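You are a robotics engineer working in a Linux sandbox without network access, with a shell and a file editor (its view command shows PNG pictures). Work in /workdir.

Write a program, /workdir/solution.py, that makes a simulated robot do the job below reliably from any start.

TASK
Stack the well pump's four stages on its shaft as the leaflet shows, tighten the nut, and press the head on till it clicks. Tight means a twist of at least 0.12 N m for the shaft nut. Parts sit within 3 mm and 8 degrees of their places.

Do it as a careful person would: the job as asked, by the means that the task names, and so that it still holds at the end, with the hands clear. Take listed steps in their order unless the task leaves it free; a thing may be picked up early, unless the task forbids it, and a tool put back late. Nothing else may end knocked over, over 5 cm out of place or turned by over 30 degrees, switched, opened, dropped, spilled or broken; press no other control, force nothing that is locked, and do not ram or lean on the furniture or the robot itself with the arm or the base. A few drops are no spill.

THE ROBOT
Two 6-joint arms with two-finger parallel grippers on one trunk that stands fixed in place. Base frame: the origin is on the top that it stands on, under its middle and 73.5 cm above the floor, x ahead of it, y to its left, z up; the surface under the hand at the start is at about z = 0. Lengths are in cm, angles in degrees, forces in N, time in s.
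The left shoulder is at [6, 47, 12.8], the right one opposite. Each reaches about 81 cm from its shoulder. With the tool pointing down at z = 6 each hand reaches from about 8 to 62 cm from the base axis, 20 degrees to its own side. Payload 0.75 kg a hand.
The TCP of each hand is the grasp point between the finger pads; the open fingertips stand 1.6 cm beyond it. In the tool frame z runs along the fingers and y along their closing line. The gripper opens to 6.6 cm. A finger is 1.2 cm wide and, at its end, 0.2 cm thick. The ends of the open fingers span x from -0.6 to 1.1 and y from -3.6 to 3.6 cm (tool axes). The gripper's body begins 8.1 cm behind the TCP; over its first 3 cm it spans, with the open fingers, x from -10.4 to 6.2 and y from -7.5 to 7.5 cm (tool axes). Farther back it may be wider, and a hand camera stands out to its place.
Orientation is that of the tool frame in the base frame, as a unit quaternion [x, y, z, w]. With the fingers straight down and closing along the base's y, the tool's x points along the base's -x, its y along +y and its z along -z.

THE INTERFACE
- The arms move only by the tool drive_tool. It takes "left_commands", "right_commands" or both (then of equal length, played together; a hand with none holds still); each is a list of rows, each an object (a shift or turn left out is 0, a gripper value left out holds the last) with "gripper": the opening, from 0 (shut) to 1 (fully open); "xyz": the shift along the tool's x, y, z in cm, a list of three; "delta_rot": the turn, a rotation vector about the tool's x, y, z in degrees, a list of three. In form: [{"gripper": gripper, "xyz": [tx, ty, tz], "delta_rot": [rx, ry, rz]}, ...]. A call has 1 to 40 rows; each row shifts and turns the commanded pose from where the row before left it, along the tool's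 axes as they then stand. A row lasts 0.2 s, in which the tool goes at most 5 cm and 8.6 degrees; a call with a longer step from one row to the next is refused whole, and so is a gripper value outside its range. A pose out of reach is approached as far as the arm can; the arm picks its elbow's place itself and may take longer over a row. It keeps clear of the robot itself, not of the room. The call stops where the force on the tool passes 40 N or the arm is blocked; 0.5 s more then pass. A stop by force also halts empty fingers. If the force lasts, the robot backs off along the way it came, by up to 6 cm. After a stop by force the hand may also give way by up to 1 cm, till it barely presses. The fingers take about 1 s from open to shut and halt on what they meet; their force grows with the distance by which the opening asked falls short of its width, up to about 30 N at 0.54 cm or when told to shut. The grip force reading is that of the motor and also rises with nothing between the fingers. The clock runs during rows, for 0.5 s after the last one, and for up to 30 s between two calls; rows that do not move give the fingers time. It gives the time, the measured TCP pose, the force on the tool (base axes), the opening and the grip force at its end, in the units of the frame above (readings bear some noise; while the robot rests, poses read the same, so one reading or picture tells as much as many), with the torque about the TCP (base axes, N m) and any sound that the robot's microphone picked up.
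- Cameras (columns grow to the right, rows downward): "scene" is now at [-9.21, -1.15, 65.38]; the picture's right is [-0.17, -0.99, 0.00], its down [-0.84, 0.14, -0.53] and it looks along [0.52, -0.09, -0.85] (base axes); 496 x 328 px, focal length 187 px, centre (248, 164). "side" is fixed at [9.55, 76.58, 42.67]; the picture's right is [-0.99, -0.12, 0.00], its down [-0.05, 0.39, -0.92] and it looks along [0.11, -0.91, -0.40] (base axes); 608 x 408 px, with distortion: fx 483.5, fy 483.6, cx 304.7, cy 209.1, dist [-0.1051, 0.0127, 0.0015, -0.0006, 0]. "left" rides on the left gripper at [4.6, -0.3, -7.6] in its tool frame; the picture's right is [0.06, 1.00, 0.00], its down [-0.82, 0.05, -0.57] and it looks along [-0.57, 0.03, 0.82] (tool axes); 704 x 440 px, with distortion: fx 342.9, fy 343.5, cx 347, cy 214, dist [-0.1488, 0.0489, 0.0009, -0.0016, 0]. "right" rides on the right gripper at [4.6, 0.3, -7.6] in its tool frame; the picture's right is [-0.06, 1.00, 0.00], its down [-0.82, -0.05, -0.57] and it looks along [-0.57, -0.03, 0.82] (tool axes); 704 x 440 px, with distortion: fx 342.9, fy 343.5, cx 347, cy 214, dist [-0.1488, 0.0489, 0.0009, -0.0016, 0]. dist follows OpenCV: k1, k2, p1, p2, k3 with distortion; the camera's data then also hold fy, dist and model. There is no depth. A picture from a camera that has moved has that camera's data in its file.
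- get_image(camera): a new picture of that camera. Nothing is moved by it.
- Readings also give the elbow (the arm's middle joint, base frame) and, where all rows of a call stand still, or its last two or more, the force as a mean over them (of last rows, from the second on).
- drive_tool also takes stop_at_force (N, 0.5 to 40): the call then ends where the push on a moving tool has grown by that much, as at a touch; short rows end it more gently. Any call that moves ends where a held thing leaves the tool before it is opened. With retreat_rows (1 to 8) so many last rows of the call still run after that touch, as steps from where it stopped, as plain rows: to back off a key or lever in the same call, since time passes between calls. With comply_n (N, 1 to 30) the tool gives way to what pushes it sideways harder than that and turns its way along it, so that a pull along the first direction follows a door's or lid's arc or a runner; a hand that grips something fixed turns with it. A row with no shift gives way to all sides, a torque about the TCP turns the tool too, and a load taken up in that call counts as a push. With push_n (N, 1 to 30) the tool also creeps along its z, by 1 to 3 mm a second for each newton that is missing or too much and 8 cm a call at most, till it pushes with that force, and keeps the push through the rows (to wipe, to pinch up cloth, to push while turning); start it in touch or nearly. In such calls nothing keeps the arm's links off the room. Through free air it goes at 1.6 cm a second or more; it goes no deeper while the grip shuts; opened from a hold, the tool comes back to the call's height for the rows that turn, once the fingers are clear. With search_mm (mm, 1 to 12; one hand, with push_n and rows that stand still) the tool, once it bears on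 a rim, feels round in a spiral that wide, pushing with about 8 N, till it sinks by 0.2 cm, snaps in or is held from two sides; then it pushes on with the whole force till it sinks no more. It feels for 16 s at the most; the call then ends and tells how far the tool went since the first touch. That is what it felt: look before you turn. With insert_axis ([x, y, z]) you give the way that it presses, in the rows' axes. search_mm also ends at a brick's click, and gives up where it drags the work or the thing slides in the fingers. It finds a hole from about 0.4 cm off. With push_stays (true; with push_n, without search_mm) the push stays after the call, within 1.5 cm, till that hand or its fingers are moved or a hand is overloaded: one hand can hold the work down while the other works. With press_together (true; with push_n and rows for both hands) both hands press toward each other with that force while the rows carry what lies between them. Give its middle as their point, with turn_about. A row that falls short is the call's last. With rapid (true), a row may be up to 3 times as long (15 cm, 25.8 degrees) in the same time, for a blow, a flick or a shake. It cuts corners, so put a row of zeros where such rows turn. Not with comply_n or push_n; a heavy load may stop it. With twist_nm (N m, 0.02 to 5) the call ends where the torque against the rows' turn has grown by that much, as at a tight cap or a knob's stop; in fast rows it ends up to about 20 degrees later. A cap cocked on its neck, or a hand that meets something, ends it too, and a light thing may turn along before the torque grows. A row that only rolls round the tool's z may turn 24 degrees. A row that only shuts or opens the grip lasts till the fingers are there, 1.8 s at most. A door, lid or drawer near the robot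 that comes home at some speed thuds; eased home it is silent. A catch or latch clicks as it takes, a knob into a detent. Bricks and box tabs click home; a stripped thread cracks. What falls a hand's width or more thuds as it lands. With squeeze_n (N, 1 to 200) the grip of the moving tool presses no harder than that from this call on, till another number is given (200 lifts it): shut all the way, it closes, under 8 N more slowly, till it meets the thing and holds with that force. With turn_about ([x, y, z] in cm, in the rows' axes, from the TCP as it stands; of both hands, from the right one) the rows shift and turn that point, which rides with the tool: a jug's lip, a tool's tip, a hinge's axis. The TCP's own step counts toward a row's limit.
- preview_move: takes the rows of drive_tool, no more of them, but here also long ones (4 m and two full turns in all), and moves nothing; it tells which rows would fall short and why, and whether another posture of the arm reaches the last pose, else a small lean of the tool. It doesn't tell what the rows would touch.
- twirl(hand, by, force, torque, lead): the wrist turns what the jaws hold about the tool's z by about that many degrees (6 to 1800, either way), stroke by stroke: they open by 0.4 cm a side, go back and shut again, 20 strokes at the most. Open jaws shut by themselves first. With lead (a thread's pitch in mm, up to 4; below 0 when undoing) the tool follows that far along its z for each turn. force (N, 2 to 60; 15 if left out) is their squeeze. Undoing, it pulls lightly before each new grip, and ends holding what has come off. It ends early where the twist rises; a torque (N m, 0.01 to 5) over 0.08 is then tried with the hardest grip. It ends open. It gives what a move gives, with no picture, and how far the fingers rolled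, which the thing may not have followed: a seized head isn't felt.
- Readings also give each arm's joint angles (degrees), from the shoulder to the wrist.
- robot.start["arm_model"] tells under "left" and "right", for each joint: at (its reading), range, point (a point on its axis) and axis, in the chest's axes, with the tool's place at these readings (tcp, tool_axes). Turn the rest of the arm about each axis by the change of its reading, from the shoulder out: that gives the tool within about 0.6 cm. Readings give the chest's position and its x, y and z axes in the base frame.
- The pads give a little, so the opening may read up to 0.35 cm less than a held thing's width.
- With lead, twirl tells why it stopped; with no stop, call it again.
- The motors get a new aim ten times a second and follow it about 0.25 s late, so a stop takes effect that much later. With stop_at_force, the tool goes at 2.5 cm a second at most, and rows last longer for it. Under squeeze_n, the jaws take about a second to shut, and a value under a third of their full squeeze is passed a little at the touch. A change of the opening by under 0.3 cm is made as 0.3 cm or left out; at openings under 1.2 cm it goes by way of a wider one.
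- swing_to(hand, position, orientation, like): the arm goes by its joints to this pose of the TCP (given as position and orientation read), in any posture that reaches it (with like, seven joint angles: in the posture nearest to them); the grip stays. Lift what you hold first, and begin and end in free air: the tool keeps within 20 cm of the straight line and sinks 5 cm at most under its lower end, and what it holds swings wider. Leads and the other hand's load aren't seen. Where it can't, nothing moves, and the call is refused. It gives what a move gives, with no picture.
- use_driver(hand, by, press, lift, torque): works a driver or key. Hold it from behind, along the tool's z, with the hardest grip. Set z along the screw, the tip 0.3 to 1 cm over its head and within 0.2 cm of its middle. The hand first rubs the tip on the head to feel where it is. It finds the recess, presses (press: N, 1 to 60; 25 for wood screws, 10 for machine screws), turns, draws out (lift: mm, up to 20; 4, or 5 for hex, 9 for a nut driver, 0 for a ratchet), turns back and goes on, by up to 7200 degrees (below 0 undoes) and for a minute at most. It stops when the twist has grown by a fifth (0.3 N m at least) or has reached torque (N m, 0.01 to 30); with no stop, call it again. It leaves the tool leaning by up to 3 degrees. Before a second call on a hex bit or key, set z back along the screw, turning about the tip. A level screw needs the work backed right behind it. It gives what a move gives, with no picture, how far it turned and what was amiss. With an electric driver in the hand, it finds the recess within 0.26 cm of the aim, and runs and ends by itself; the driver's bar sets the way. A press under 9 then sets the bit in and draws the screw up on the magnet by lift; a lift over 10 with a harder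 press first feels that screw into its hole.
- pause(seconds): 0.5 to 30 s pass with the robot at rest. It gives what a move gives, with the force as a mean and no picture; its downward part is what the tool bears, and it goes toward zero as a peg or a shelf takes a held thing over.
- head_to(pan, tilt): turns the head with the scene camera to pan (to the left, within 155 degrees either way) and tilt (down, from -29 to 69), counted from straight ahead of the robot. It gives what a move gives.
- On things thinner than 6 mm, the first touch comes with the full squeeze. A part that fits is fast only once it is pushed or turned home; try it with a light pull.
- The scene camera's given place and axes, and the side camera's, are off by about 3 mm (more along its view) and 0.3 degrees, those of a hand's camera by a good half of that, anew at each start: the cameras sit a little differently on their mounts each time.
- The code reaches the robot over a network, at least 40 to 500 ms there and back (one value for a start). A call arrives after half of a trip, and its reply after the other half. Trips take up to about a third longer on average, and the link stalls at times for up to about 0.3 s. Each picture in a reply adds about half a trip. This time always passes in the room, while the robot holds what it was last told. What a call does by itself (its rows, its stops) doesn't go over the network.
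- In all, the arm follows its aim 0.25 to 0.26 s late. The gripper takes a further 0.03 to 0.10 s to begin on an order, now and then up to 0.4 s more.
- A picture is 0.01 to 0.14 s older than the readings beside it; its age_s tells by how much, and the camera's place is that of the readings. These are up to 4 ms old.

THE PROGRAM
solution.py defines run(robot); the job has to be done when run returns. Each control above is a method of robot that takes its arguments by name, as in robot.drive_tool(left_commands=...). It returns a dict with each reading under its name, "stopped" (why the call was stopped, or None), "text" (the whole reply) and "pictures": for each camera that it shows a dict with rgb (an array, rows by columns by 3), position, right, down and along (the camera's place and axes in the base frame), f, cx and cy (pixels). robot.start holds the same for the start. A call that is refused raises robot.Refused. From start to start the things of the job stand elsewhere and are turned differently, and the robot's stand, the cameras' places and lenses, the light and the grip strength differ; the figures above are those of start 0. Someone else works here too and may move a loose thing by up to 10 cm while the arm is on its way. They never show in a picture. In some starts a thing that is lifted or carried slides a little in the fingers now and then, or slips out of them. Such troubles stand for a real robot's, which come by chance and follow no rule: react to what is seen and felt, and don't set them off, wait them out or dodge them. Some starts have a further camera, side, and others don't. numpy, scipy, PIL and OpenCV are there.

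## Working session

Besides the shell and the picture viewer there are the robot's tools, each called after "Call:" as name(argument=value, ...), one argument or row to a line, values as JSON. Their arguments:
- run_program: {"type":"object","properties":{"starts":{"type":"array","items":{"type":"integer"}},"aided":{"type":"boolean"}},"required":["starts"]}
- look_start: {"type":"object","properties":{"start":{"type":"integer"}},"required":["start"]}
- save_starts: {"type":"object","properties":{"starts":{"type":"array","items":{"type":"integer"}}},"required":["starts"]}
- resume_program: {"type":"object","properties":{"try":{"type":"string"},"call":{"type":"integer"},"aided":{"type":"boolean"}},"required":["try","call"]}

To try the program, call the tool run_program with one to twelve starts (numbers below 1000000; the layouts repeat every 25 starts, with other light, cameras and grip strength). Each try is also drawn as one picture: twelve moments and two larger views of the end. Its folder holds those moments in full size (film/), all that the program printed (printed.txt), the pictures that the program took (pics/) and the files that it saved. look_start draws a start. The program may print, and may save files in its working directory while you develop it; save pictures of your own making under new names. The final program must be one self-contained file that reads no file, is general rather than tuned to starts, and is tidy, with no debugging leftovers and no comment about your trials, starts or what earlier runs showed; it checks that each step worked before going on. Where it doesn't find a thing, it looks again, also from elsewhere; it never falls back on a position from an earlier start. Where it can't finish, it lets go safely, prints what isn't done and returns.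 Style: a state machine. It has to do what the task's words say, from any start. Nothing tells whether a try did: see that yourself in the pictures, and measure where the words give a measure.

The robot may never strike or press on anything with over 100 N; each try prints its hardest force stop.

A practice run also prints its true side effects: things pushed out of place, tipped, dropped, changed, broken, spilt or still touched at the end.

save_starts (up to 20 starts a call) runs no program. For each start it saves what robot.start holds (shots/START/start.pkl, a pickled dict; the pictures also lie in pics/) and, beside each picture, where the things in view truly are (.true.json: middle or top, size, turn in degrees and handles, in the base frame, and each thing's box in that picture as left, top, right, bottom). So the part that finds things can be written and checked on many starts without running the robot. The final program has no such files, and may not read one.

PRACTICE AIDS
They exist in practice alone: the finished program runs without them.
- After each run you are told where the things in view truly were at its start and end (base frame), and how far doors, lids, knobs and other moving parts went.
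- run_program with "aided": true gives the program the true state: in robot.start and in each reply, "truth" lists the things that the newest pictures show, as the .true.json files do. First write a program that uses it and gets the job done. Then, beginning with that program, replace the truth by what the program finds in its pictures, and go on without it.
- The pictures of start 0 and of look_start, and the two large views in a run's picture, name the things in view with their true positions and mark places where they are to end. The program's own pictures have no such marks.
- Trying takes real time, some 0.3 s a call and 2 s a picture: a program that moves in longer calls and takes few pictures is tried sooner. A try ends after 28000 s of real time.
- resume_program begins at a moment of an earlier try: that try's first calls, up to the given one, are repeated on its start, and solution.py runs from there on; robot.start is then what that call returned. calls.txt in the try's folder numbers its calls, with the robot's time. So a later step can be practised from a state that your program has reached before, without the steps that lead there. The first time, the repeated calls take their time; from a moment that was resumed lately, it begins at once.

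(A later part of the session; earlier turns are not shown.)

```bash
cd /workdir && cat src/70_search.py; sed -n 1,250p src/80_job.py
```

```text
# ---------------------------------------------------------------- finding parts

CELL, SEARCH_LEVEL = 0.1, 3.0   # grid and height of the top view in which parts are sought
CONVINCING = 0.38               # least score of a part that is believed


def ring_kernel(inner, outer):
    """Weights that sum up, round a ring, how well the edges run along it."""
    x, y = np.meshgrid(*2 * [CELL * np.arange(-int(outer / CELL), int(outer / CELL) + 1)], indexing="ij")
    ring = (inner <= np.hypot(x, y)) & (np.hypot(x, y) <= outer)
    return ring * np.exp(2j * np.arctan2(y, x)) / ring.sum()


def round_things(view, middle, reach, large):
    """Pixels at which something round of the given size lies within `reach` of a point."""
    x, y = np.meshgrid(*2 * [np.arange(-reach - 3, reach + 3, CELL)], indexing="ij")
    local = view.pose.inverse(np.stack([x + middle[0], y + middle[1], np.full_like(x, SEARCH_LEVEL)], -1))
    pixels = view.pixels(local.astype(np.float32))
    shown = view.shows(pixels) & (np.linalg.norm(local, axis=-1) < np.minimum(2 * local[..., 2], 45))
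    top = cv2.GaussianBlur(np.log(view.sample(view.light, pixels) + 0.04), (0, 0), 1.0)
    slope = cv2.Scharr(top, -1, 0, 1) + 1j * cv2.Scharr(top, -1, 1, 0)
    grain, contrast = shown * (slope ** 2).sum(2), shown * (np.abs(slope) ** 2).sum(2)
    edges, *one_way = [cv2.GaussianBlur(np.float32(share / (contrast + 4)), (0, 0), 0.6 / CELL)
                       for share in (contrast, grain.real, grain.imag)]
    crossing = edges - np.hypot(*one_way)       # nil along a straight edge
    rim, apart, least = ((2.35, 3.05), 41, 0.08) if large else ((0.5, 1.0), 17, 0.26)
    roundness = sum(cv2.filter2D(np.float32(half(grain / (contrast + 1))), -1, half(ring_kernel(*rim)))
                    for half in (np.real, np.imag))
    peaks = (roundness > 0.24) & (roundness == cv2.dilate(roundness, np.ones((apart, apart))))
    return pixels[peaks & shown & (crossing > least) & (np.hypot(x, y) < reach)]


def spots_above_floor(view, pump, pixel, height):
    """The points that a pixel may show, given their height above the table or whatever else is under them."""
    spots = {floor: view.ground(pixel, floor + height)[0] for floor in {0.0} | {top for *_, top in FLOORS}}
    return [spot for floor, spot in spots.items()
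            if any(floor_at(pump, spot + shift) == floor for shift in level_shifts(0.4, 0.4))] or [spots[TRAY_TOP]]


def resting_poses(kind, view, pump, pixel):
    """The ways in which a part that shows at a pixel may rest there."""
    poses = [Pose(spot - kind.wall * UP) for spot in spots_above_floor(view, pump, pixel, kind.wall)]
    spot = view.ground(pixel, TRAY_TOP / 2 + kind.wall)[0]
    inside = pump.on_tray(spot)
    if kind.large and -4.2 < inside < 0.8:
        inward = unit(vec(*[pump.on_tray(spot + 0.1 * e) - inside for e in np.eye(3)]))
        lean = np.arctan2(TRAY_TOP, kind.radius + np.clip(-inside - 0.6, 0, kind.radius))
        R = rot(lean * np.cross(inward, UP))
        top = view.ground(pixel, kind.radius * np.sin(lean) + kind.wall * np.cos(lean))[0]
        poses.append(Pose(top - kind.wall * R[:, 2], R))
    for middle in spots_above_floor(view, pump, pixel, kind.width / 2) if kind.rolls else []:
        for R in (rot_z(a * DEG) @ rot_y(np.pi / 2) @ rot_z(np.pi / 2) for a in range(0, 180, 15)):
            poses.append(Pose(middle - kind.height / 2 * R[:, 2], R))
    return poses


def identify(view, pump, pixel, kinds):
    """The part that best explains what a picture shows at a pixel."""
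    guesses = []
    for kind in kinds:
        options = [Part(kind, pose) for pose in resting_poses(kind, view, pump, pixel)]
        for part in options:
            part.slide(view, 1.0 if kind.large else 0.6)
        for lying in (False, True):
            guesses += sorted((part for part in options if part.lying == lying), key=lambda part: -part.score)[:2]
    for part in guesses:
        part.score -= part.off_colour(view)
    guesses = sorted(guesses, key=lambda part: -part.score)[:4]
    for part in guesses:
        part.locate(view)
    return max(guesses, key=lambda part: part.score)


def distinct(parts):
    """Of parts that overlap, keeps the large before the small and then the most convincing."""
    kept = []
    for part in sorted(parts, key=lambda part: (not part.kind.large, -part.score)):
        if not any(part.overlaps(other) for other in kept):
            kept.append(part)
    return kept


def mask_fixtures(view, pump):
    """Leaves out the fixed things that could pass for parts."""
    shapes = [cylinder(0.8, pump.shoulder, SHAFT_TOP + 0.3), cylinder(BARREL + 0.2, PLATE_TOP, pump.shoulder + 0.4)]
    shapes += [np.concatenate([cylinder(rounding + 0.3, TRAY_TOP, height, (x + end, y)) for end in (-length, length)])
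               for x, y, length, _, rounding, height in FIXTURES[len(FLOORS):]]
    shapes += [cylinder(0.8, z - 1, z, corner * size) for corner in CORNERS
               for size, z in ((TRAY, TRAY_TOP), (PLATE, PLATE_TOP))]
    for shape in shapes:
        view.mask(pump.pose(shape))
    for side in (-1, 1):
        view.mask(pump.leaflet(cylinder(0.9, 0, 1, (0.6, side * (LEAFLET_HALF_WIDTH - 0.5)))))


def find_parts(view, pump, room, middle, reach):
    """The loose parts that a picture shows within `reach` of a point; `room` holds only what is fixed."""
    parts = []
    for large in (True, False):
        for part in parts:
            view.mask(part.pose(part.kind.cloud(0.3)))
        for pixel in round_things(view, middle, reach, large):
            if room.gaps(np.linspace(view.ground(pixel, SEARCH_LEVEL)[0], view.pose.p, 40)).min() > -0.3:
                part = identify(view, pump, pixel, [kind for kind in KINDS if kind.large == large])
                if part.score > CONVINCING and room.gaps(part.middle[None])[0] > -0.1:
                    parts.append(part)
    return distinct(parts)


def find_on_shaft(view, pump, kind, seat):
    """A part that sits on the shaft at its seat or has stuck above it, or None."""
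    if seat + kind.height < HEX_TOP:
        view.mask(pump.pose(cylinder(0.62, seat + kind.height + 0.3, HEX_TOP)))
    for low, high, least in ((seat - 0.3, seat + 1.0, 0.35), (seat + 1.0, SHAFT_TOP + 0.3, 0.5)):
        part = Part(kind, Pose(pump.at(low), pump.pose.R))
        part.best_of(view, [Pose(pump.at(z), pump.pose.R @ rot_z(spin * DEG)) for z in np.arange(low, high, 0.1)
                            for spin in range(0, 60 if kind.hexagon else 1, 6)], 1.5)
        part.refine(view, part.pose, Pose(part.pose.p), (0.06, 0.06, 0.2, 2 * DEG, 2 * DEG, 5 * DEG))
        part.score -= part.off_colour(view) * (3 if kind is WASHER else 1)    # the bush has the washer's outline
        if part.score > least:
            return part
    return None


# ---------------------------------------------------------------- the job

# Looks at the pump that calibrate an arm: turn from the arm's bearing, tilt of the tool, its height,
# and how far the line of sight lies below and beside the fingers (degrees and cm).
CALIBRATION_LOOKS = [(0, 15, 25, 18, 0), (45, 10, 24, 12, 8), (-45, 10, 24, 12, -8),
                     (-30, 35, 23, 15, 10), (30, 35, 23, 15, -10), (0, 0, 23, 22, 0)]
PATIENCE = 9                    # setbacks with one part before the job is given up
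NUT_FREE, NUT_LIGHT = 2.5, 1.22     # openings that clear the nut and that hold it lightly
NUT_TWIST = 0.2                 # N m to which the nut is tightened
STROKE = 240 * DEG


class Job:
    """The state machine: each state is a method that returns the next one."""

    def __init__(self, robot):
        self.robot = robot
        self.arms = [Arm(robot, "right"), Arm(robot, "left")]
        self.pump = None
        self.loose = []             # parts known to lie about
        self.done = 0               # number of parts that are in place
        self.setbacks = 0           # with the present part
        self.fastened = False       # the present part has been tightened or has clicked
        self.gripping = False
        self.part = self.grasp = None
        self.taken_at = None        # the tool's pose where the part was picked up
        self.axis = None            # where the working arm sees the shaft
        self.search_from = None

    # -- helpers

    @property
    def kind(self):
        return STACK[self.done][0]

    @property
    def seat(self):
        return STACK[self.done][1]

    @property
    def arm(self):
        return self.grasp.arm

    @property
    def held(self):
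        return self.arm.tool * self.grasp.held

    @property
    def holding(self):
        return self.gripping and self.kind.width - 0.55 < self.arm.opening < self.kind.width + 0.35

    def at_shaft(self, point):
        return dist(point[:2], self.pump.pose.p[:2]) < 1.5

    def needed(self, kind):
        return sum(other is kind for other, _ in STACK[self.done:])

    def known(self, kind):
        return sorted((part for part in self.loose if part.kind is kind), key=lambda part: -part.score)

    def room(self, without=None):
        return Room(self.pump, self.arms, [part for part in self.loose if part is not without])

    def note_parts(self, view, middle, reach):
        """Adds what a picture shows near a point to the known parts, and drops the unconvincing ones."""
        found = find_parts(view, self.pump, Room(self.pump, self.arms, []), middle, reach)
        self.loose = distinct([part for part in self.loose + found if part.score > CONVINCING])
        self.loose = [part for kind in KINDS for part in self.known(kind)[:self.needed(kind) + 1]]

    def go(self, arm, goal, jaws=None, load=None):
        """Takes an arm to a tool pose by a clear way."""
        q = arm.through([goal])[0]
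        opening = max(arm.opening, jaws or 0)
        arm.follow(self.room().route(arm, q, opening, load), 1.0 if load is None else 0.7, jaws, still=2)
        arm.trim()

    @staticmethod
    def parking(arm):
        out = np.sign(arm.shoulder[1]) * 10 * DEG
        return Pose(arm.shoulder * vec(1, 1, 0) + rot_z(out) @ vec(24, 0, 25), hand_axes(out, 0))

    def make_way_for(self, arm):
        for other in self.arms:
            if other is not arm and dist(other.tool.p, self.parking(other).p) > 5:
                self.go(other, self.parking(other))

    def look_at(self, arm, target, turn, tilt, height, below, beside=0):
        """A picture of a point from the nearest viewpoint to the given one that the arm can take."""
        for lean in range(tilt, 56, 5):
            axes = hand_axes(arm.bearing(target) + turn * DEG, lean * DEG)
            ray = axes @ vec(-np.sin(below * DEG), np.tan(beside * DEG), np.cos(below * DEG))
            mount = axes @ arm.camera_mount().p
            goal = Pose(target + ray * (height + mount[2] - target[2]) / ray[2] - mount, axes)
            if posture_cost(self.room(), arm, [goal], JAW) < np.inf:
                self.make_way_for(arm)
                self.go(arm, goal, JAW)
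                return arm.look()
        return None

    def tool_for(self, foot, spin=0.0):
        """The tool pose that holds the part upright on the shaft's axis with its foot at a height."""
        return Pose(self.axis + foot * UP, self.pump.pose.R @ rot_z(self.grasp.spin + spin)) * self.grasp.held.inverse

    def lift_off_shaft(self):
        self.arm.glide(self.arm.tool.shifted(max(HOVER - self.held.p[2], 0) * UP), pace=0.25)

    def let_go(self):
        arm = self.arm
        arm.follow([arm.joints], still=0)
        arm.set_jaws(self.grasp.opening, still=1)
        self.gripping = False
        if arm.solve(stood_back(arm.tool)) is None:
            arm.follow([arm.raised(arm.joints, arm.tool.p[2] + LOOK_BACK)], 0.5, still=2)
        else:
            arm.glide(stood_back(arm.tool), pace=0.5, still=2)
        arm.trim()

    def setback(self, why, then):
        print(f"Step {self.done + 1}, {self.kind.name}: {why}")
        self.setbacks += 1
        return then if self.setbacks <= PATIENCE else self.give_up

    def advance(self, state):
        """Runs one state and returns the next."""
        try:
            return state()
        except (Trouble, self.robot.Refused) as trouble:
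            if state in (self.finish, self.give_up):
                print(f"The arms could not be parked: {trouble}")
                return None
            return self.setback(trouble, self.recover)

    # -- states: finding the way about

    def clear_view(self):
        for arm in self.arms:
            arm.rest()
            arm.follow([arm.raised(arm.joints, 25)] + arm.through([self.parking(arm)]))
        return self.seek_pump

    def seek_pump(self):
        for pan, tilt in ((0, 55), (-12, 50), (12, 60)):
            self.robot.head_to(pan=pan, tilt=tilt)
            self.pump = find_pump(View(self.robot.get_image(camera="scene")["pictures"]["scene"]))
            if self.pump:
                return self.calibrate
        raise Trouble("the pump was not found")

    def calibrate(self):
        for arm in self.arms:
            arm.sightings = []
            for look in 2 * CALIBRATION_LOOKS:
                if len(arm.sightings) == len(CALIBRATION_LOOKS):
                    break
                view = self.look_at(arm, self.pump.at(4), *look)
                if view and not arm.finger_fit:
                    arm.find_fingers(view)
                if view and arm.finger_fit:
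                    self.pump.sight(arm, view, max(7 / (1 + 0.8 * len(arm.sightings)), 1) * DEG)
            if len(arm.sightings) < 4:
                raise Trouble(f"the {arm.side} arm could not be calibrated")
        self.search_from = self.pump.pose(vec(8, 14, 0))
        return self.survey

    def survey(self):
        """Looks over the table, outward from one place, till all the parts still needed are known."""
        self.grasp = None
        spots = self.pump.pose(np.mgrid[-26:23:4, -54:55:4, 2.5:3].reshape(3, -1).T)
        spots = spots[Room(self.pump, self.arms, []).gaps(spots) > 0.5]
        sides = np.sign(spots[:, 1] - self.pump.pose.p[1] / 2)
        order = np.linalg.norm(spots - self.search_from, axis=1)
        order += 60 * (sides != sides[np.argmin(order)]) + 150 * (self.pump.on_tray(spots) < -3)
        spots, sides, unseen = spots[np.argsort(order)], sides[np.argsort(order)], np.ones(len(spots), bool)
        turn = (0, 30, -30)[self.setbacks % 3]
        while unseen.any() and any(len(self.known(kind)) < self.needed(kind) for kind in KINDS):
            first = np.argmax(unseen)
            unseen[first] = False
            view = self.look_at(self.arms[int(sides[first] > 0)], spots[first], turn, -10, 23, 20)
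            if view:
                rings = view.project(spots[:, None] + arc(3.2, 0, 10)[:, 0])
                unseen &= ((view.shows(rings).mean(1) < 0.85) | (np.linalg.norm(spots - view.pose.p, axis=1) > 38)
                           | (np.linalg.norm(spots - spots[first], axis=1) > 21))
                mask_fixtures(view, self.pump)
                self.note_parts(view, spots[first], 24)
        if not self.known(self.kind):
            return self.setback("it was not found", self.survey)
        return self.choose

    # -- states: fetching a part

    def choose(self):
        if not self.known(self.kind):
            return self.survey
        plans = []
        for part in self.known(self.kind):
            cost, grasp = plan_grasp(self.room(part), self.pump, self.arms, part, self.seat)
            plans.append((cost + 10 * max(0.55 - part.score, 0), grasp, part))
        _, self.grasp, self.part = min(plans, key=lambda plan: plan[0])
        self.search_from = self.part.middle
        if self.grasp is None:
            self.loose = [part for part in self.loose if part.kind is not self.kind
                          and dist(part.middle, self.search_from) > 8]
            return self.setback("it cannot be reached", self.survey)
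        self.make_way_for(self.arm)
        return self.inspect

    def inspect(self):
        """Looks at the part from just behind the grasp, till the grasp needs no more change."""
        for _ in range(3):
            self.go(self.arm, stood_back(self.grasp.tool_on(self.part)), JAW)
            view = self.arm.look()
            mask_fixtures(view, self.pump)
            self.part.slide(view, 1.0)
            self.part.locate(view)
            self.note_parts(view, self.part.middle, 8)
            there = [part for part in self.known(self.kind) if dist(part.middle, self.part.middle) < 2.5]
            if not there:
                return self.setback("it is not where it was", self.survey)
            self.part = there[0]
            _, grasp = plan_grasp(self.room(self.part), self.pump, [self.arm], self.part, self.seat, self.arm.tool)
            if grasp is None:
                return self.setback("this arm cannot take it", self.choose)
            self.grasp = grasp
            change = stood_back(grasp.tool_on(self.part)).offset_from(self.arm.tool)
            if np.linalg.norm(change[:3]) < 2 and np.linalg.norm(change[3:]) < 16 * DEG:
                break
        return self.pick

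    def pick(self):
        arm, kind, grasp = self.arm, self.kind, self.grasp
        tool = grasp.tool_on(self.part)
        self.loose = [part for part in self.loose if part is not self.part]
        near = stood_back(tool, min(kind.height - kind.grip + 0.8, 2.2))
        arm.glide(near, jaws=grasp.opening, still=2)
        arm.trim()
        arm.settle(near, PAD, 0.12, 0.25, tries=3)
        arm.glide(tool, pace=0.2)
        if arm.tool(PAD)[2] - tool(PAD)[2] > 0.55:
            raise Trouble("the fingers met something beside it")
        arm.trim()
        arm.settle(tool, PAD, 0.18, 0.18, tries=2)
        arm.set_jaws(0, still=1)
        self.gripping = True
        if not self.holding:
            raise Trouble("the fingers missed it")
        grasp.held = arm.tool.inverse * (self.part.pose * kind.upended if grasp.upended else self.part.pose)
        grasp.held.p[1] = 0
        if self.at_shaft(self.held.p):
            self.lift_off_shaft()
        else:
```

```bash
cd /workdir && sed -n 250,480p src/80_job.py; cat dev/common.py dev/f.py build.sh
```

```text
        else:
            self.taken_at = arm.tool
            arm.glide(arm.tool.shifted(3 * UP))
        arm.trim()
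        return self.carry

    def carry(self):
        self.axis = self.pump.pose.p
        self.go(self.arm, self.tool_for(HOVER), load=self.grasp.held(self.kind.cloud()))
        return self.line_up

    # -- states: fitting a part

    def line_up(self):
        """Measures the part in the fingers and the shaft's tip in one picture."""
        arm = self.arm
        view = arm.look()
        self.part.pose = self.held
        self.part.locate_held(view, arm.tool)
        if not self.holding or self.part.score < 0.35:
            raise Trouble("it is not in the fingers as it was")
        self.grasp.held = arm.tool.inverse * self.part.pose
        self.axis = self.pump.find_tip(view, lambda points: self.part.hides(points, view))
        return self.hang_washer if self.kind is WASHER else self.lower

    def lower(self):
        """Feels the part down the shaft in short steps."""
        arm, landing = self.arm, LANDING.get(self.kind, self.seat)
        arm.glide(self.tool_for(SHAFT_TOP + 1.0))
        arm.trim()
        arm.settle(self.tool_for(SHAFT_TOP + 0.5), self.grasp.held.p, 0.06, 0.25)
        wiggles = 0
        while wiggles < 4:
            start = self.held.p[2]
            goal = max(start - (1.0 if start > HEX_TOP - 0.8 else 2.0), landing - 0.8)
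            arm.glide(self.tool_for(goal), pace=0.25)
            height = self.held.p[2]
            if height < landing + (0.3 if wiggles or self.kind in LANDING else 0.15):
                return self.press if self.kind is HEAD else self.release
            if start - height < 0.25:
                wiggles += 1
                self.wiggle()
        raise Trouble("it does not go down the shaft")

    def wiggle(self):
        """Bears down lightly on a widening spiral, twisting a keyed part to and fro."""
        height = self.held.p[2] - 0.6
        self.arm.glide(*[self.tool_for(height, self.kind.keyed * a * np.sin(a) * 0.8 * DEG)
                         .shifted(0.03 * a * vec(np.cos(a), np.sin(a), 0)) for a in np.linspace(0, 4 * np.pi, 17)],
                       pace=0.12)

    def hang_washer(self):
        """Lands the washer aslant on the tip and draws it across, so that its hole catches."""
        arm, upright = self.arm, self.tool_for(SHAFT_TOP)
        side = unit(upright.R[:, 1] * vec(1, 1, 0))

        def tool(rise, along, across, lean):
            washer = Pose(self.axis + (SHAFT_TOP + rise) * UP + along * np.cross(side, UP) + across * side,
                          rot(-lean * DEG * side) @ upright.R @ self.grasp.held.R)
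            return washer * self.grasp.held.inverse
        for across in (0, 0.15, -0.15, 0.07, -0.07):
            arm.glide(tool(1.0, -0.2, across, 11))
            arm.trim()
            arm.settle(tool(0.45, -0.2, across, 11), self.grasp.held.p, 0.08, 0.15, tries=3)
            arm.glide(tool(-0.2, -0.2, across, 11), tool(-0.4, 0.15, across, 11), tool(-0.8, 0, 0, 6), pace=0.06)
            if self.held.p[2] < SHAFT_TOP - 0.35:
                return self.release
        raise Trouble("it does not go over the tip")

    def press(self):
        """Pushes the head down harder and harder, keeping it over the shaft so that it does not cock."""
        arm, start, crown = self.arm, self.arm.joints, self.grasp.held(HEAD.grip * UP)
        rocking = [rot_z(a * DEG) @ vec(6, 0, 0) - 22 * UP for a in range(0, 360, 90)]
        arm.heard, sideways = "", np.zeros(3)
        for force in [-newtons * UP for newtons in range(5, 24, 3)] + rocking:
            if not force[:2].any():
                sideways = np.clip(sideways - 15 * (arm.tool(crown) - self.axis) * vec(1, 1, 0), -7, 7)
            arm.push(start, crown, force + sideways)
            self.fastened = "snap" in arm.heard or "click" in arm.heard
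            if self.fastened:
                break
        return self.release

    def release(self):
        self.let_go()
        return self.check

    def check(self):
        """Looks, if need be from several sides, whether the part sits where it should."""
        kind, seen = self.kind, None
        for turn in (None, 25, -25):
            view = self.arm.look() if turn is None else self.look_at(self.arm, self.pump.at(self.seat + 2), turn, 20, 26, 15)
            part = view and find_on_shaft(view, self.pump, kind, self.seat)
            if not part:
                continue
            self.part = seen = part
            rise = part.pose.p[2] - self.seat
            if kind is NUT and not self.fastened and part.pose.p[2] < LANDING[NUT] + 0.25:
                return self.tighten
            if rise < 0.25 and part.lean < (4 if kind.large else 8) * DEG and (self.fastened or kind not in LANDING):
                return self.next_part
        if seen is None:
            self.search_from = self.pump.pose.p
            return self.setback("it is not on the shaft", self.survey)
        return self.setback("it is not home", self.retake)

    def spanner(self, spin, point, height):
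        """An arm, and its poses above and on the nut, with a point of the tool on the shaft's axis.

        The fingers stand as upright as the arm's reach allows, on two flats, and rolled well back.
        """
        def tool(arm, heading, tilt, z):
            R = turn_onto(-UP, hand_axes(arm.bearing(self.axis), tilt * DEG)[:, 2]) @ hand_axes(heading, 0)
            return Pose(self.axis + z * UP - R @ point, R)
        for tilt in range(0, 15, 2):
            options = []
            for arm in self.arms:
                for heading in spin + DEG * np.arange(0, 360, 60):
                    poses = tool(arm, heading, tilt + 8 * bool(tilt), SHAFT_TOP + 2.2), tool(arm, heading, tilt, height)
                    above, on = [arm.solve(pose) for pose in poses]
                    if above is not None and on is not None:
                        options.append((abs(on[5] + STROKE / 2) + (arm is not self.arm), arm, *poses))
            if options:
                return min(options, key=lambda option: option[0])[1:]
        raise Trouble("the nut cannot be reached from above")

    def straddle_nut(self, spin, point, height):
        """Sets the open fingers on both sides of the nut; returns the tool's pose there."""
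        arm, above, tool = self.spanner(spin, point, height)
        self.grasp = replace(self.grasp, arm=arm)
        self.make_way_for(arm)
        self.go(arm, above, NUT_FREE + 1)
        arm.glide(tool, pace=0.2, jaws=NUT_FREE + 0.5)
        arm.trim()
        arm.settle(tool, point, 0.08, 0.15, tries=4)
        return tool

    def tighten(self):
        """Runs the nut down in light strokes till it seats."""
        point, self.axis = PAD * UP, self.pump.pose.p
        tool = self.straddle_nut(heading_of(self.part.pose.R[:, 0]), point, self.part.pose.p[2] + 0.5)
        for _ in range(13):
            if not self.arm.roll(STROKE, 1.0, NUT_LIGHT, twist=0.1):
                return self.torque_up
            self.arm.roll(-STROKE, 1.0, NUT_FREE)
            tool = tool.shifted(-min(0.08, tool(point)[2] - self.seat - 0.4) * UP)
            self.arm.settle(tool, point, 0.15, 0.25, tries=2)
        raise Trouble("it does not seat")

    def torque_up(self):
        """Takes the seated nut in the middle of the pads with the full grip and turns till it is tight."""
        spin = heading_of(self.arm.tool.R[:, 1]) - np.pi / 2
        self.let_go()
        self.straddle_nut(spin, PAD, self.seat + 0.4)
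        self.arm.set_jaws(0, still=1)
        self.fastened = not self.arm.roll(60 * DEG, 0.12, 0, twist=NUT_TWIST)
        self.let_go()
        return self.check if self.fastened else self.setback("it is not tight yet", self.check)

    def next_part(self):
        if self.kind.radius == BARREL:
            self.pump.shoulder = self.seat + self.kind.wall
        if self.done + 1 == len(STACK):
            return self.finish
        self.done, self.setbacks, self.fastened, self.grasp = self.done + 1, 0, False, None
        return self.choose

    def finish(self):
        print("The pump is assembled.")
        self.make_way_for(None)

    # -- states: putting things right

    def recover(self):
        """Goes on according to where the part in work is now."""
        if self.search_from is None:
            return self.clear_view
        if self.grasp is None:
            return self.survey
        arm = self.arm
        arm.follow([arm.joints], still=2)
        at_shaft = self.at_shaft(arm.tool(PAD))
        if self.holding:
            if at_shaft:
                self.lift_off_shaft()
            return self.carry if self.setbacks % 3 else self.put_back
        self.search_from = arm.tool(PAD)
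        self.loose = [part for part in self.loose if part is not self.part]
        self.let_go()
        return self.check if at_shaft else self.survey

    def retake(self):
        """Prepares to lift a part that has stuck on the shaft and to fit it afresh."""
        self.fastened = False
        if self.kind is NUT and self.part.pose.p[2] < LANDING[NUT] + 0.25:
            return self.tighten
        _, grasp = plan_grasp(self.room(), self.pump, self.arms, self.part, self.seat, self.arm.tool)
        if grasp is None:
            raise Trouble("it cannot be taken off again")
        self.grasp = grasp
        self.make_way_for(self.arm)
        self.go(self.arm, stood_back(grasp.tool_on(self.part)), JAW)
        return self.pick

    def put_back(self):
        """Sets the part down where it was taken, to take it afresh."""
        self.go(self.arm, self.taken_at.shifted(3 * UP), load=self.grasp.held(self.kind.cloud()))
        self.arm.glide(self.taken_at, pace=0.2)
        self.let_go()
        self.search_from = self.taken_at(PAD)
        return self.survey

    def give_up(self):
        print("Not done: " + ", ".join(kind.name for kind, _ in STACK[self.done:]) + ".")
        if self.grasp and self.holding:
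            if self.at_shaft(self.held.p):
                self.lift_off_shaft()
            self.put_back()
        elif self.grasp:
            self.let_go()
        if self.pump:
            self.make_way_for(None)


def run(robot):
    job = Job(robot)
    state = job.clear_view
    while state:
        state = job.advance(state)


import pickle, time, io, traceback, os
np.set_printoptions(suppress=True, linewidth=200)
KINDS_T={'stage impeller':IMPELLER,'steel spacer':SPACER,'stage diffuser':DIFFUSER,'bronze bush':BUSH,'bearing spider':SPIDER,'shaft washer':WASHER,'shaft nut':NUT}
class Proxy:
    def __init__(s,robot,n=0,start=None):
        s._r=robot; s.n=n; s.start=start or robot.start; s.Refused=robot.Refused; s.last=robot.start
    def __getattr__(s,name):
        f=getattr(s._r,name)
        def g(**k):
            s.n+=1
            r=f(**k); s.last=r
            t=r.get('text','')
            if r.get('stopped') or 'short' in t or r.get('sound') or 'sound' in t or 'hear' in t: print('   !call',s.n,name,r.get('stopped'),'|',t[:130].replace('\n',' '),'|',[l for l in t.split('\n') if 'sound' in l or 'hear' in l or 'short' in l][:3])
            return r
        return g
class Pk(pickle.Pickler):
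    def persistent_id(s,o):
        if isinstance(o,Proxy) or type(o).__name__=='Fake': return 'robot'
        if isinstance(o,Kind): return 'g:'+o.name.upper()
        if isinstance(o,type) and globals().get(o.__name__) is o and o.__module__==Job.__module__: return 'g:'+o.__name__
class Upk(pickle.Unpickler):
    def persistent_load(s,i): return s.robot if i=='robot' else globals()[i[2:]]
def dump(o,path):
    with open(path,'wb') as f: Pk(f).dump(o)
def undump(path,robot=None):
    u=Upk(open(path,'rb')); u.robot=robot; return u.load()
LOG=[]; NOW={}
_look=Arm.look
def look(self):
    v=_look(self); j=NOW.get('job')
    LOG.append(dict(state=NOW.get('state'),done=j.done,n=self.robot.n,side=self.side,joints=v.joints,opening=v.opening,errors=self.errors.copy(),open=v.open>0,
        pic=dict(rgb=v.rgb,f=v.focal[0],fy=v.focal[1],cx=v.centre[0],cy=v.centre[1],dist=v.lens,position=v.pose.p,right=v.pose.R[:,0],down=v.pose.R[:,1],along=v.pose.R[:,2]),
        tool=self.tool,pump=j.pump.pose,leaflet=j.pump.leaflet,part=j.part and Part(j.part.kind,j.part.pose),held=j.grasp and j.grasp.held,truth=self.reply.get('truth')))
    return v
Arm.look=look
def true_parts(T):
    parts=[]
    for t in T:
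        k=KINDS_T.get(t['name'],HEAD); c=np.array(t['centre']); tilt=t['tilt']
        R=rot_z(t['yaw']*DEG)
        if 60<tilt<120: R=rot_y(-np.pi/2)
        elif 3<tilt<60: R=rot_y(tilt*DEG*np.sign(c[0]-35))@R
        parts.append(Part(k,Pose(c-R[:,2]*k.height/2,R)))
    return parts
def near_truth(job,p):
    T=[t for t in job.robot.last.get('truth') or [] if KINDS_T.get(t['name'],HEAD) is job.part.kind]
    if not T: return ''
    t=min(T,key=lambda t:dist(t['centre'],p)); return f"truth {t['centre']} yaw {t['yaw']} tilt {t['tilt']}"
def report(job,name,nxt):
    P=job.part; g=job.grasp
    if name=='survey': print('   ',' '.join('%s%s(%.1f,%.1f,%.1f)%.2f'%(p.kind.name[:3],'L'*int(p.lying),*p.middle,p.score) for p in job.loose),'looks',sum(l['state']=='survey' for l in LOG))
    if name=='calibrate': print('   pump',job.pump.pose.p.round(2),[(len(a.sightings),(a.errors[:6]/DEG).round(1),a.errors[6:9].round(1)) for a in job.arms])
    if not g or not P: return
    if name in ('inspect','line_up','check'):
        print('  ',P.kind.name,g.arm.side,'mid',P.middle.round(2),'yaw %.0f lean %.1f sc %.2f'%(heading_of(P.pose.R[:,0])/DEG,P.lean/DEG,P.score),
              'tooltilt %.0f'%(np.arctan2(-g.held.R[0,2],-g.held.R[2,2])/DEG), *(('axis',(job.axis-job.pump.pose.p).round(2),'pad',g.held.inverse(PAD).round(2)) if name=='line_up' else ('rise %.2f'%(P.pose.p[2]-job.seat),) if name=='check' else ()))
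    if name=='pick': print('   open',job.arm.opening,'force',job.arm.reply[job.arm.side+'_finger_force'],'pad in part',g.held.inverse(PAD).round(2))
def spy(cls,name,after):
    f=getattr(cls,name)
    def g(self,*a,**k):
        try: return f(self,*a,**k)
        finally: after(self,*a,**k)
    g.__name__=name; setattr(cls,name,g)
def foot(): j=NOW['job']; return (j.held.p-j.axis).round(2)
spy(Arm,'glide',lambda s,*a,**k: NOW['state'] in('lower','hang_washer') and print('    %s'%('g' if len(a)<4 else 'WIGGLE'),foot(),s.opening))
spy(Arm,'push',lambda s,q,p,f: print('    push',f.round(1),foot(),'lean %.1f'%(np.arccos(NOW['job'].held.axis[2])/DEG),s.heard))
_rest=Arm.rest
def rest(s):
    if NOW.get('state')!='clear_view': print('    before rest: M',s.reply[s.side+'_moment'],'F',s.reply[s.side+'_ft_force'],'q5 %.1f'%(s.joints[5]/DEG),s.opening)
    _rest(s)
Arm.rest=rest
spy(Arm,'roll',lambda s,a,*r,**k: a>0 and print('    roll',(s.tool(PAD*UP)-NOW['job'].axis).round(2),'q5 %.0f'%(s.joints[5]/DEG),s.opening,s.reply[s.side+'_finger_force'],s.reply[s.side+'_moment']))
def dev_loop(job,state,stop=lambda job,name:False):
    NOW['job']=job; t0=time.time(); short=[]; _sb=Job.setback
    def sb(s,why,then): short.append('%d%s/%s: %s'%(s.done,s.kind.name[:3],NOW['state'],str(why)[:70])); return _sb(s,why,then)
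    Job.setback=sb
    try:
        while state:
            name=state.__name__; NOW['state']=name
            for a in job.arms: a.reply={k:v for k,v in a.reply.items() if k!='pictures'}
            if name in('choose','lower','hang_washer','tighten','torque_up','recover','survey','pick'): dump((job,name,job.robot.n),'ck_%04d_%s_%d.pkl'%(job.robot.n,name,job.done))
            if stop(job,name): break
            print('[%d] t=%.0f real=%.0f %s %d'%(job.robot.n,job.robot.last.get('t',0),time.time()-t0,name,job.done))
            state=job.advance(state); report(job,name,state)
    except Exception: print(traceback.format_exc()[-900:])
    for l in LOG: l['pic']['rgb']=cv2.imencode('.png',l['pic']['rgb'])[1]; l['open']=np.packbits(l['open'])
    dump(LOG,'log.pkl'); print('END done',job.done,'real %.0f'%(time.time()-t0),short)
def resume(robot,path):
    px=Proxy(robot); job,name,n=undump(path,px); px.n=n; job.robot=px
    return job,getattr(job,name)
def run(robot):
    job=Job(Proxy(robot)); dev_loop(job,job.clear_view)
#!/bin/bash
cd /workdir; cat src/*.py "$@" > solution.py; python3 -c "import ast;ast.parse(open('solution.py').read())"; wc -l solution.py
```

```bash
cd /workdir && cat env.py ed.py dry.py q4.py; cat ev2.py; cat ds.py; ls runs
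```

```text
import sys,glob
exec(''.join(open(f).read() for f in sorted(glob.glob('/workdir/src/*.py'))))
exec(open('/workdir/dev/common.py').read())
from fake import Fake
from tools import *; from dbg import *
def mkview(l):
    if l['pic']['rgb'].ndim<3: l['pic']['rgb']=cv2.imdecode(l['pic']['rgb'],1); l['open']=np.unpackbits(l['open']).reshape(440,704)
    v=View(l['pic']); v.open=l['open'].astype(np.float32); return v
def show(v,P,half=None,scale=3,extra=None):
    half=half or int(400/scale/1.0/ 1)
    im,box=crop(v,P.middle,half,scale)
    overlay(v,P.edges(v)[:,0],scale,box,im=im)
    if extra is not None: overlay(v,extra,scale,box,color=(0,255,0),im=im)
    return im
from tr import truth
import collections
Y0={s:y for y,ss in {-15:(14,22),-10:(0,1,2,3,5,7,9,17,20,21,23,24),-5:(16,),0:(4,8,10,11,12,13,15,18),5:(6,19)}.items() for s in ss}
def all_truth(LL,s):
    T={}
    for t in [t for l in LL for t in l['truth'] or []]:
        if t['name'] in KINDS_T or t['name']=='discharge head': T[t['name'],tuple(np.round(t['centre']))]=t
    P=true_parts(T.values()); off=LL[-1]['pump']*Pose(-vec(35.2,Y0[s%25],0))
    for p in P: p.pose=off*p.pose
    return P
R0=Fake(0); arms=[Arm(R0,'right'),Arm(R0,'left')]
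def mkpump(l,s):
    if 'leaflet' in l: return Pump(l['pump'],l['leaflet'])
    p=find_pump(View(Fake(s%25).start['pictures']['scene'])); return Pump(l['pump'],l['pump']*p.pose.inverse*p.leaflet)
def sub(f,*pairs):
    f='/workdir/'+f; s=open(f).read()
    for a,b in zip(pairs[::2],pairs[1::2]):
        assert a in s,(f,a)
        s=s.replace(a,b)
    open(f,'w').write(s)
def between(f,a,b,new):
    f='/workdir/'+f; s=open(f).read(); i=s.index(a); j=s.index(b,i) if b else len(s)
    open(f,'w').write(s[:i]+new+s[j:])
"""kinematic dry run: arms follow exactly; vision stubbed"""
exec(open('/workdir/env.py').read())
class Dry(Fake):
    def __init__(s,n):
        Fake.__init__(s,n); s.t=0; s.n=0; s.last=s.start; s.strokes=0
def dry_drive(self,aims,jaws=None,**o):
    last=self.chain(self.aim)[2]; job=self.robot.job
    for a in aims:
        p=self.chain(a)[2]; d=p.offset_from(last); last=p
        assert np.linalg.norm(d[:3])<=5 and (np.linalg.norm(d[3:])<=8.6*DEG or NOW['state'] in('tighten','torque_up')),('long row',d)
    roll=np.abs(aims[-1]-self.aim)[:5].max()<1e-9 and len(aims)>3 and abs(aims[-1]-self.aim)[5]>0.5
    if roll: self.joints=self.joints+(aims[-1]-self.aim); self.target=self.joints
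    else: self.joints=self.target.copy()
    self.aim=aims[-1].copy()
    self.robot.t+=0.5+0.2*len(aims); self.robot.n+=1
    if jaws is not None: self.opening=max(np.ravel(jaws)[-1],job.kind.width-0.2)
    if NOW['state']=='press': self.heard='snap'
    if 'twist_nm' in o:
        self.robot.strokes+=1
        if self.robot.strokes>7: raise Stopped('torque')
    return self.reply
Arm.drive=dry_drive
Arm.rest=lambda self:None
def dry_look(self):
    self.robot.pics+=1; v=View(self.robot.start['pictures'][self.side],self.camera_at(self.joints)); v.joints,v.opening=self.joints,self.opening; self.mask_fingers(v); return v
Arm.look=dry_look
def ok(self,*a): self.score=0.9
Part.locate=Part.locate_held=Part.refine=Part.slide=ok
Pump.find_tip=lambda self,*a:self.pose.p
def sight(self,arm,*a): arm.sightings.append(0)
Pump.sight=sight
def ff(self,v): self.finger_fit=1
Arm.find_fingers=ff
def find_parts(view,pump,room,middle,reach):
    if NOW['state']!='survey': return []
    return [Part(p.kind,p.pose,0.7) for p in TRUE if dist(p.middle,view.pose.p)<42 and dist(p.middle[:2],middle[:2])<reach and view.shows(view.project(p.pose(p.kind.cloud()))).mean()>0.75]
def find_on_shaft(view,pump,kind,seat): return Part(kind,Pose(pump.at(17.7 if kind is NUT and not job.fastened else seat)))
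import builtins
if __name__=='__main__':
  for s in map(int,sys.argv[1:]):
    TRUE=true_parts(truth(s)); y0=Y0[s%25]; R=Dry(s); R.pics=0; job=Job(R); R.job=NOW["job"]=job; t0=time.time()
    if not any(p.kind is HEAD for p in TRUE): TRUE.append(Part(HEAD,Pose(vec(35.2+18,y0-28,0.6)) if s in(10,11) else Pose(vec(35.2+12,y0-38,1.2))))
    p=find_pump(View(R.start['pictures']['scene'])); P=Pose(vec(35.2,y0,0)); job.pump=Pump(P,P*p.pose.inverse*p.leaflet)
    Job.seek_pump=lambda self:self.calibrate
    state=job.clear_view; out=[]; _p=builtins.print; print=lambda *a,**k:None
    while state:
        if state.__name__=='choose' and not job.known(job.kind): out.append(job.kind.name[:3]+':none'); state=job.next_part; continue
        try:
            name=NOW['state']=state.__name__; n=R.pics; sb=job.setbacks; state=state()
            if name=='survey': out.append(f'survey{R.pics-n}({len(job.loose)}/{len(TRUE)})'+str([(p.kind.name,p.middle.round(1)) for p in TRUE if all(dist(p.middle,q.middle)>.1 for q in job.loose)]))
            if name=='pick': g=job.grasp; out.append(f"{job.kind.name[:1]}{g.arm.side[0]}{np.arctan2(-g.held.R[0,2],-g.held.R[2,2])/DEG:.0f}")
            if name=='tighten': out.append('T%s%.0f'%(job.arm.side[0],np.arccos(-job.arm.tool.axis[2])/DEG))
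            if job.setbacks>sb: raise Trouble('setback')
        except Trouble as t:
            out.append(f'!!{name}:{job.kind.name}:{t}{job.part.middle.round(1)}'); state=job.next_part
    print=_p; print(s,y0,' '.join(out),'sim %.0f calls %d pics %d cpu %.0f'%(R.t,R.n,R.pics,time.time()-t0),flush=True)
from env import *
import multiprocessing as mp
def work(d):
    s=int(d.split('start')[1]); L=undump(d+'/log.pkl'); p=mkpump(L[-1],s); P0=L[0]['pump']; p.pose=P0; out=[]
    for l in L:
        if l['state'] not in('check','line_up'): continue
        v=mkview(l); p.built=l['done']; k,seat=STACK[l['done']]
        cover=(k.radius+0.15,seat,seat+k.height+0.9) if l['state']=='check' else (k.radius+0.3,HOVER-0.5,HOVER+k.height+0.5)
        p.dbg=None; ok=p.follow(v,1.5 if l['state']=='check' else 0.3,cover); f=p.dbg; o=p.pose.offset_from(P0)
        out.append('%s%d%s:'%(l['state'][0],l['done'],l['side'][0])+('%d,%d,%d'%(o[0]*100,o[1]*100,round(o[5]/DEG)) if ok else 'X')+('(%d/%d)'%(f.support*10,f.seen) if f and f.support<0.7 else ''))
    return '%d '%s+' '.join(out[:44])
with mp.Pool(2) as P: print('\n'.join(P.map(work,sys.argv[1:],1)))
import ev; from ev import *
import env
V=sys.argv[1]
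_o=Kind.outline
def outline(self,eye):
    if self is SPACER and eye[2]>=self.height/2:
        d=np.linalg.norm(eye); w=max(0.08,float(sys.argv[2])*d); off=np.hypot(*eye[:2])
        e=np.r_[arc(0.71+w,1.2,23),arc(0.71-w,1.2,21)]
        if off>self.radius+(0.3 if 'f' in V else 1.0)*abs(eye[2]):
            span=2*np.arccos(self.radius/off); e=np.r_[e,arc(self.radius,0,12,heading_of(eye),span),flanks(self.radius,0.1,1.1,eye,6)]
        return e
    return _o(self,eye)
Kind.outline=outline
def classes(v,pump,pixel):
    out={}
    for kind in (SPACER,BUSH,WASHER,NUT):
        options=[Part(kind,pose) for pose in resting_poses(kind,v,pump,pixel)]
        for p in options:
            shifts=level_shifts(1.3,0.16); blur=round(np.clip(0.1*v.focal[0]/dist(v.pose.p,p.middle),1,3))
            sc=v.match(v.pose.inverse(p.edges(v))+(shifts@v.pose.R)[:,None,None],blur); p.pose,p.score=p.pose.shifted(shifts[np.argmax(sc)]),sc.max()
        for lying in (False,True):
            g=sorted((p for p in options if p.lying==lying),key=lambda p:-p.score)[:2]
            if g and g[0].off_colour(v)>0.3: continue
            for p in g: p.locate(v)
            def gap(p):
                x,y,z=pump.leaflet.inverse(p.middle); return max(z*.5-x*.866,abs(y)-LEAFLET_HALF_WIDTH)
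            g=[p for p in g if gap(p)>0.7]
            if g: b=max(g,key=lambda p:p.score); out[kind.name[:3]+'L'*int(lying)]=(b.score,b.middle,b.pose.axis)
    return out
ev.classes=classes
with mp.Pool(2) as P: R=sum(P.map(work,sorted({x['run'] for x in D}),1),[])
pickle.dump(R,open('ev.pkl','wb')); summary(R)
# dataset of small-part candidates: (run, index, pixel, truth or None)
from env import *
def logs():
    for d in sys.argv[1:]:
        s=int(d.split('start')[1]); yield d,s,undump(d+'/log.pkl')
D=[]
for d,s,L in logs():
    n=0
    for i,l in enumerate(L):
        if l['state'] not in('survey','inspect'): continue
        if l['state']=='survey' and l['done']>0 and (i%3 or n>60): continue
        n+=1
        v=mkview(l); pump=mkpump(l,s); done=[(k,z) for k,z in STACK[:l['done']] if k.radius==3]
        if done: pump.shoulder=done[-1][1]+done[-1][0].wall
        T=all_truth([l],s); mask_fixtures(v,pump); room=Room(pump,arms,[])
        for p in T:
            if p.kind.large and p.middle[2]<5: v.mask(p.pose(p.kind.cloud(0.5)))
        mid=v.ground(vec(352,130),2)[0]
        S=[p for p in all_truth(L[:45],s) if not p.kind.large and p.middle[2]<3]
        here=[p for p in S if any(t.kind is p.kind and dist(t.middle,p.middle)<0.5 for t in T)]
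        C=[c for c in round_things(v,mid,24,False) if room.gaps(np.linspace(v.ground(c,3)[0],v.pose.p,40)).min()>-0.3]
        used=set()
        for p in here:
            u=v.project(p.middle[None]+0.4*UP*p.kind.height)[0]; dd=dist(v.pose.p,p.middle)
            if dd>38 or v.shows(v.project(p.middle+arc(1.0,0,12)[:,0])).mean()<0.9 or v.pose.p[2]<0.55*dd: continue
            if room.gaps(np.linspace(p.middle+UP,v.pose.p,40)).min()<0: continue
            near=[k for k,c in enumerate(C) if dist(c,u)<350*1.3/dd]; used|=set(near)
            D.append(dict(run=d,s=s,i=i,truth=(p.kind.name,p.pose.p,p.pose.R),pixel=C[near[0]] if near else None,u=u,d=dd,shoulder=pump.shoulder))
        for k,c in enumerate(C):
            g=v.ground(c,2)[0]
            if k not in used and all(dist(g[:2],p.middle[:2])>2.5 for p in S): D.append(dict(run=d,s=s,i=i,truth=None,pixel=c,u=c,d=dist(g,v.pose.p),at=pump.pose.inverse(g),shoulder=pump.shoulder))
    print(d,len(D),flush=True)
pickle.dump(D,open('ds.pkl','wb'))
print(collections.Counter((x['truth'] and x['truth'][0],x['pixel'] is not None) for x in D))
003_start0
004_start0
005_start1
005_start4
005_start6
006_start0
007_start0
008_start0
008_start1
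008_start4
009_start0
010_start0
011_start0
012_start0
013_start0
014_start0
015_start0
016_start0
017_start0
018_start0
019_start10
019_start14
019_start2
019_start7
020_start0
021_start0
022_start0
023_start0
023_start1
023_start10
023_start14
023_start2
023_start4
023_start6
023_start7
```

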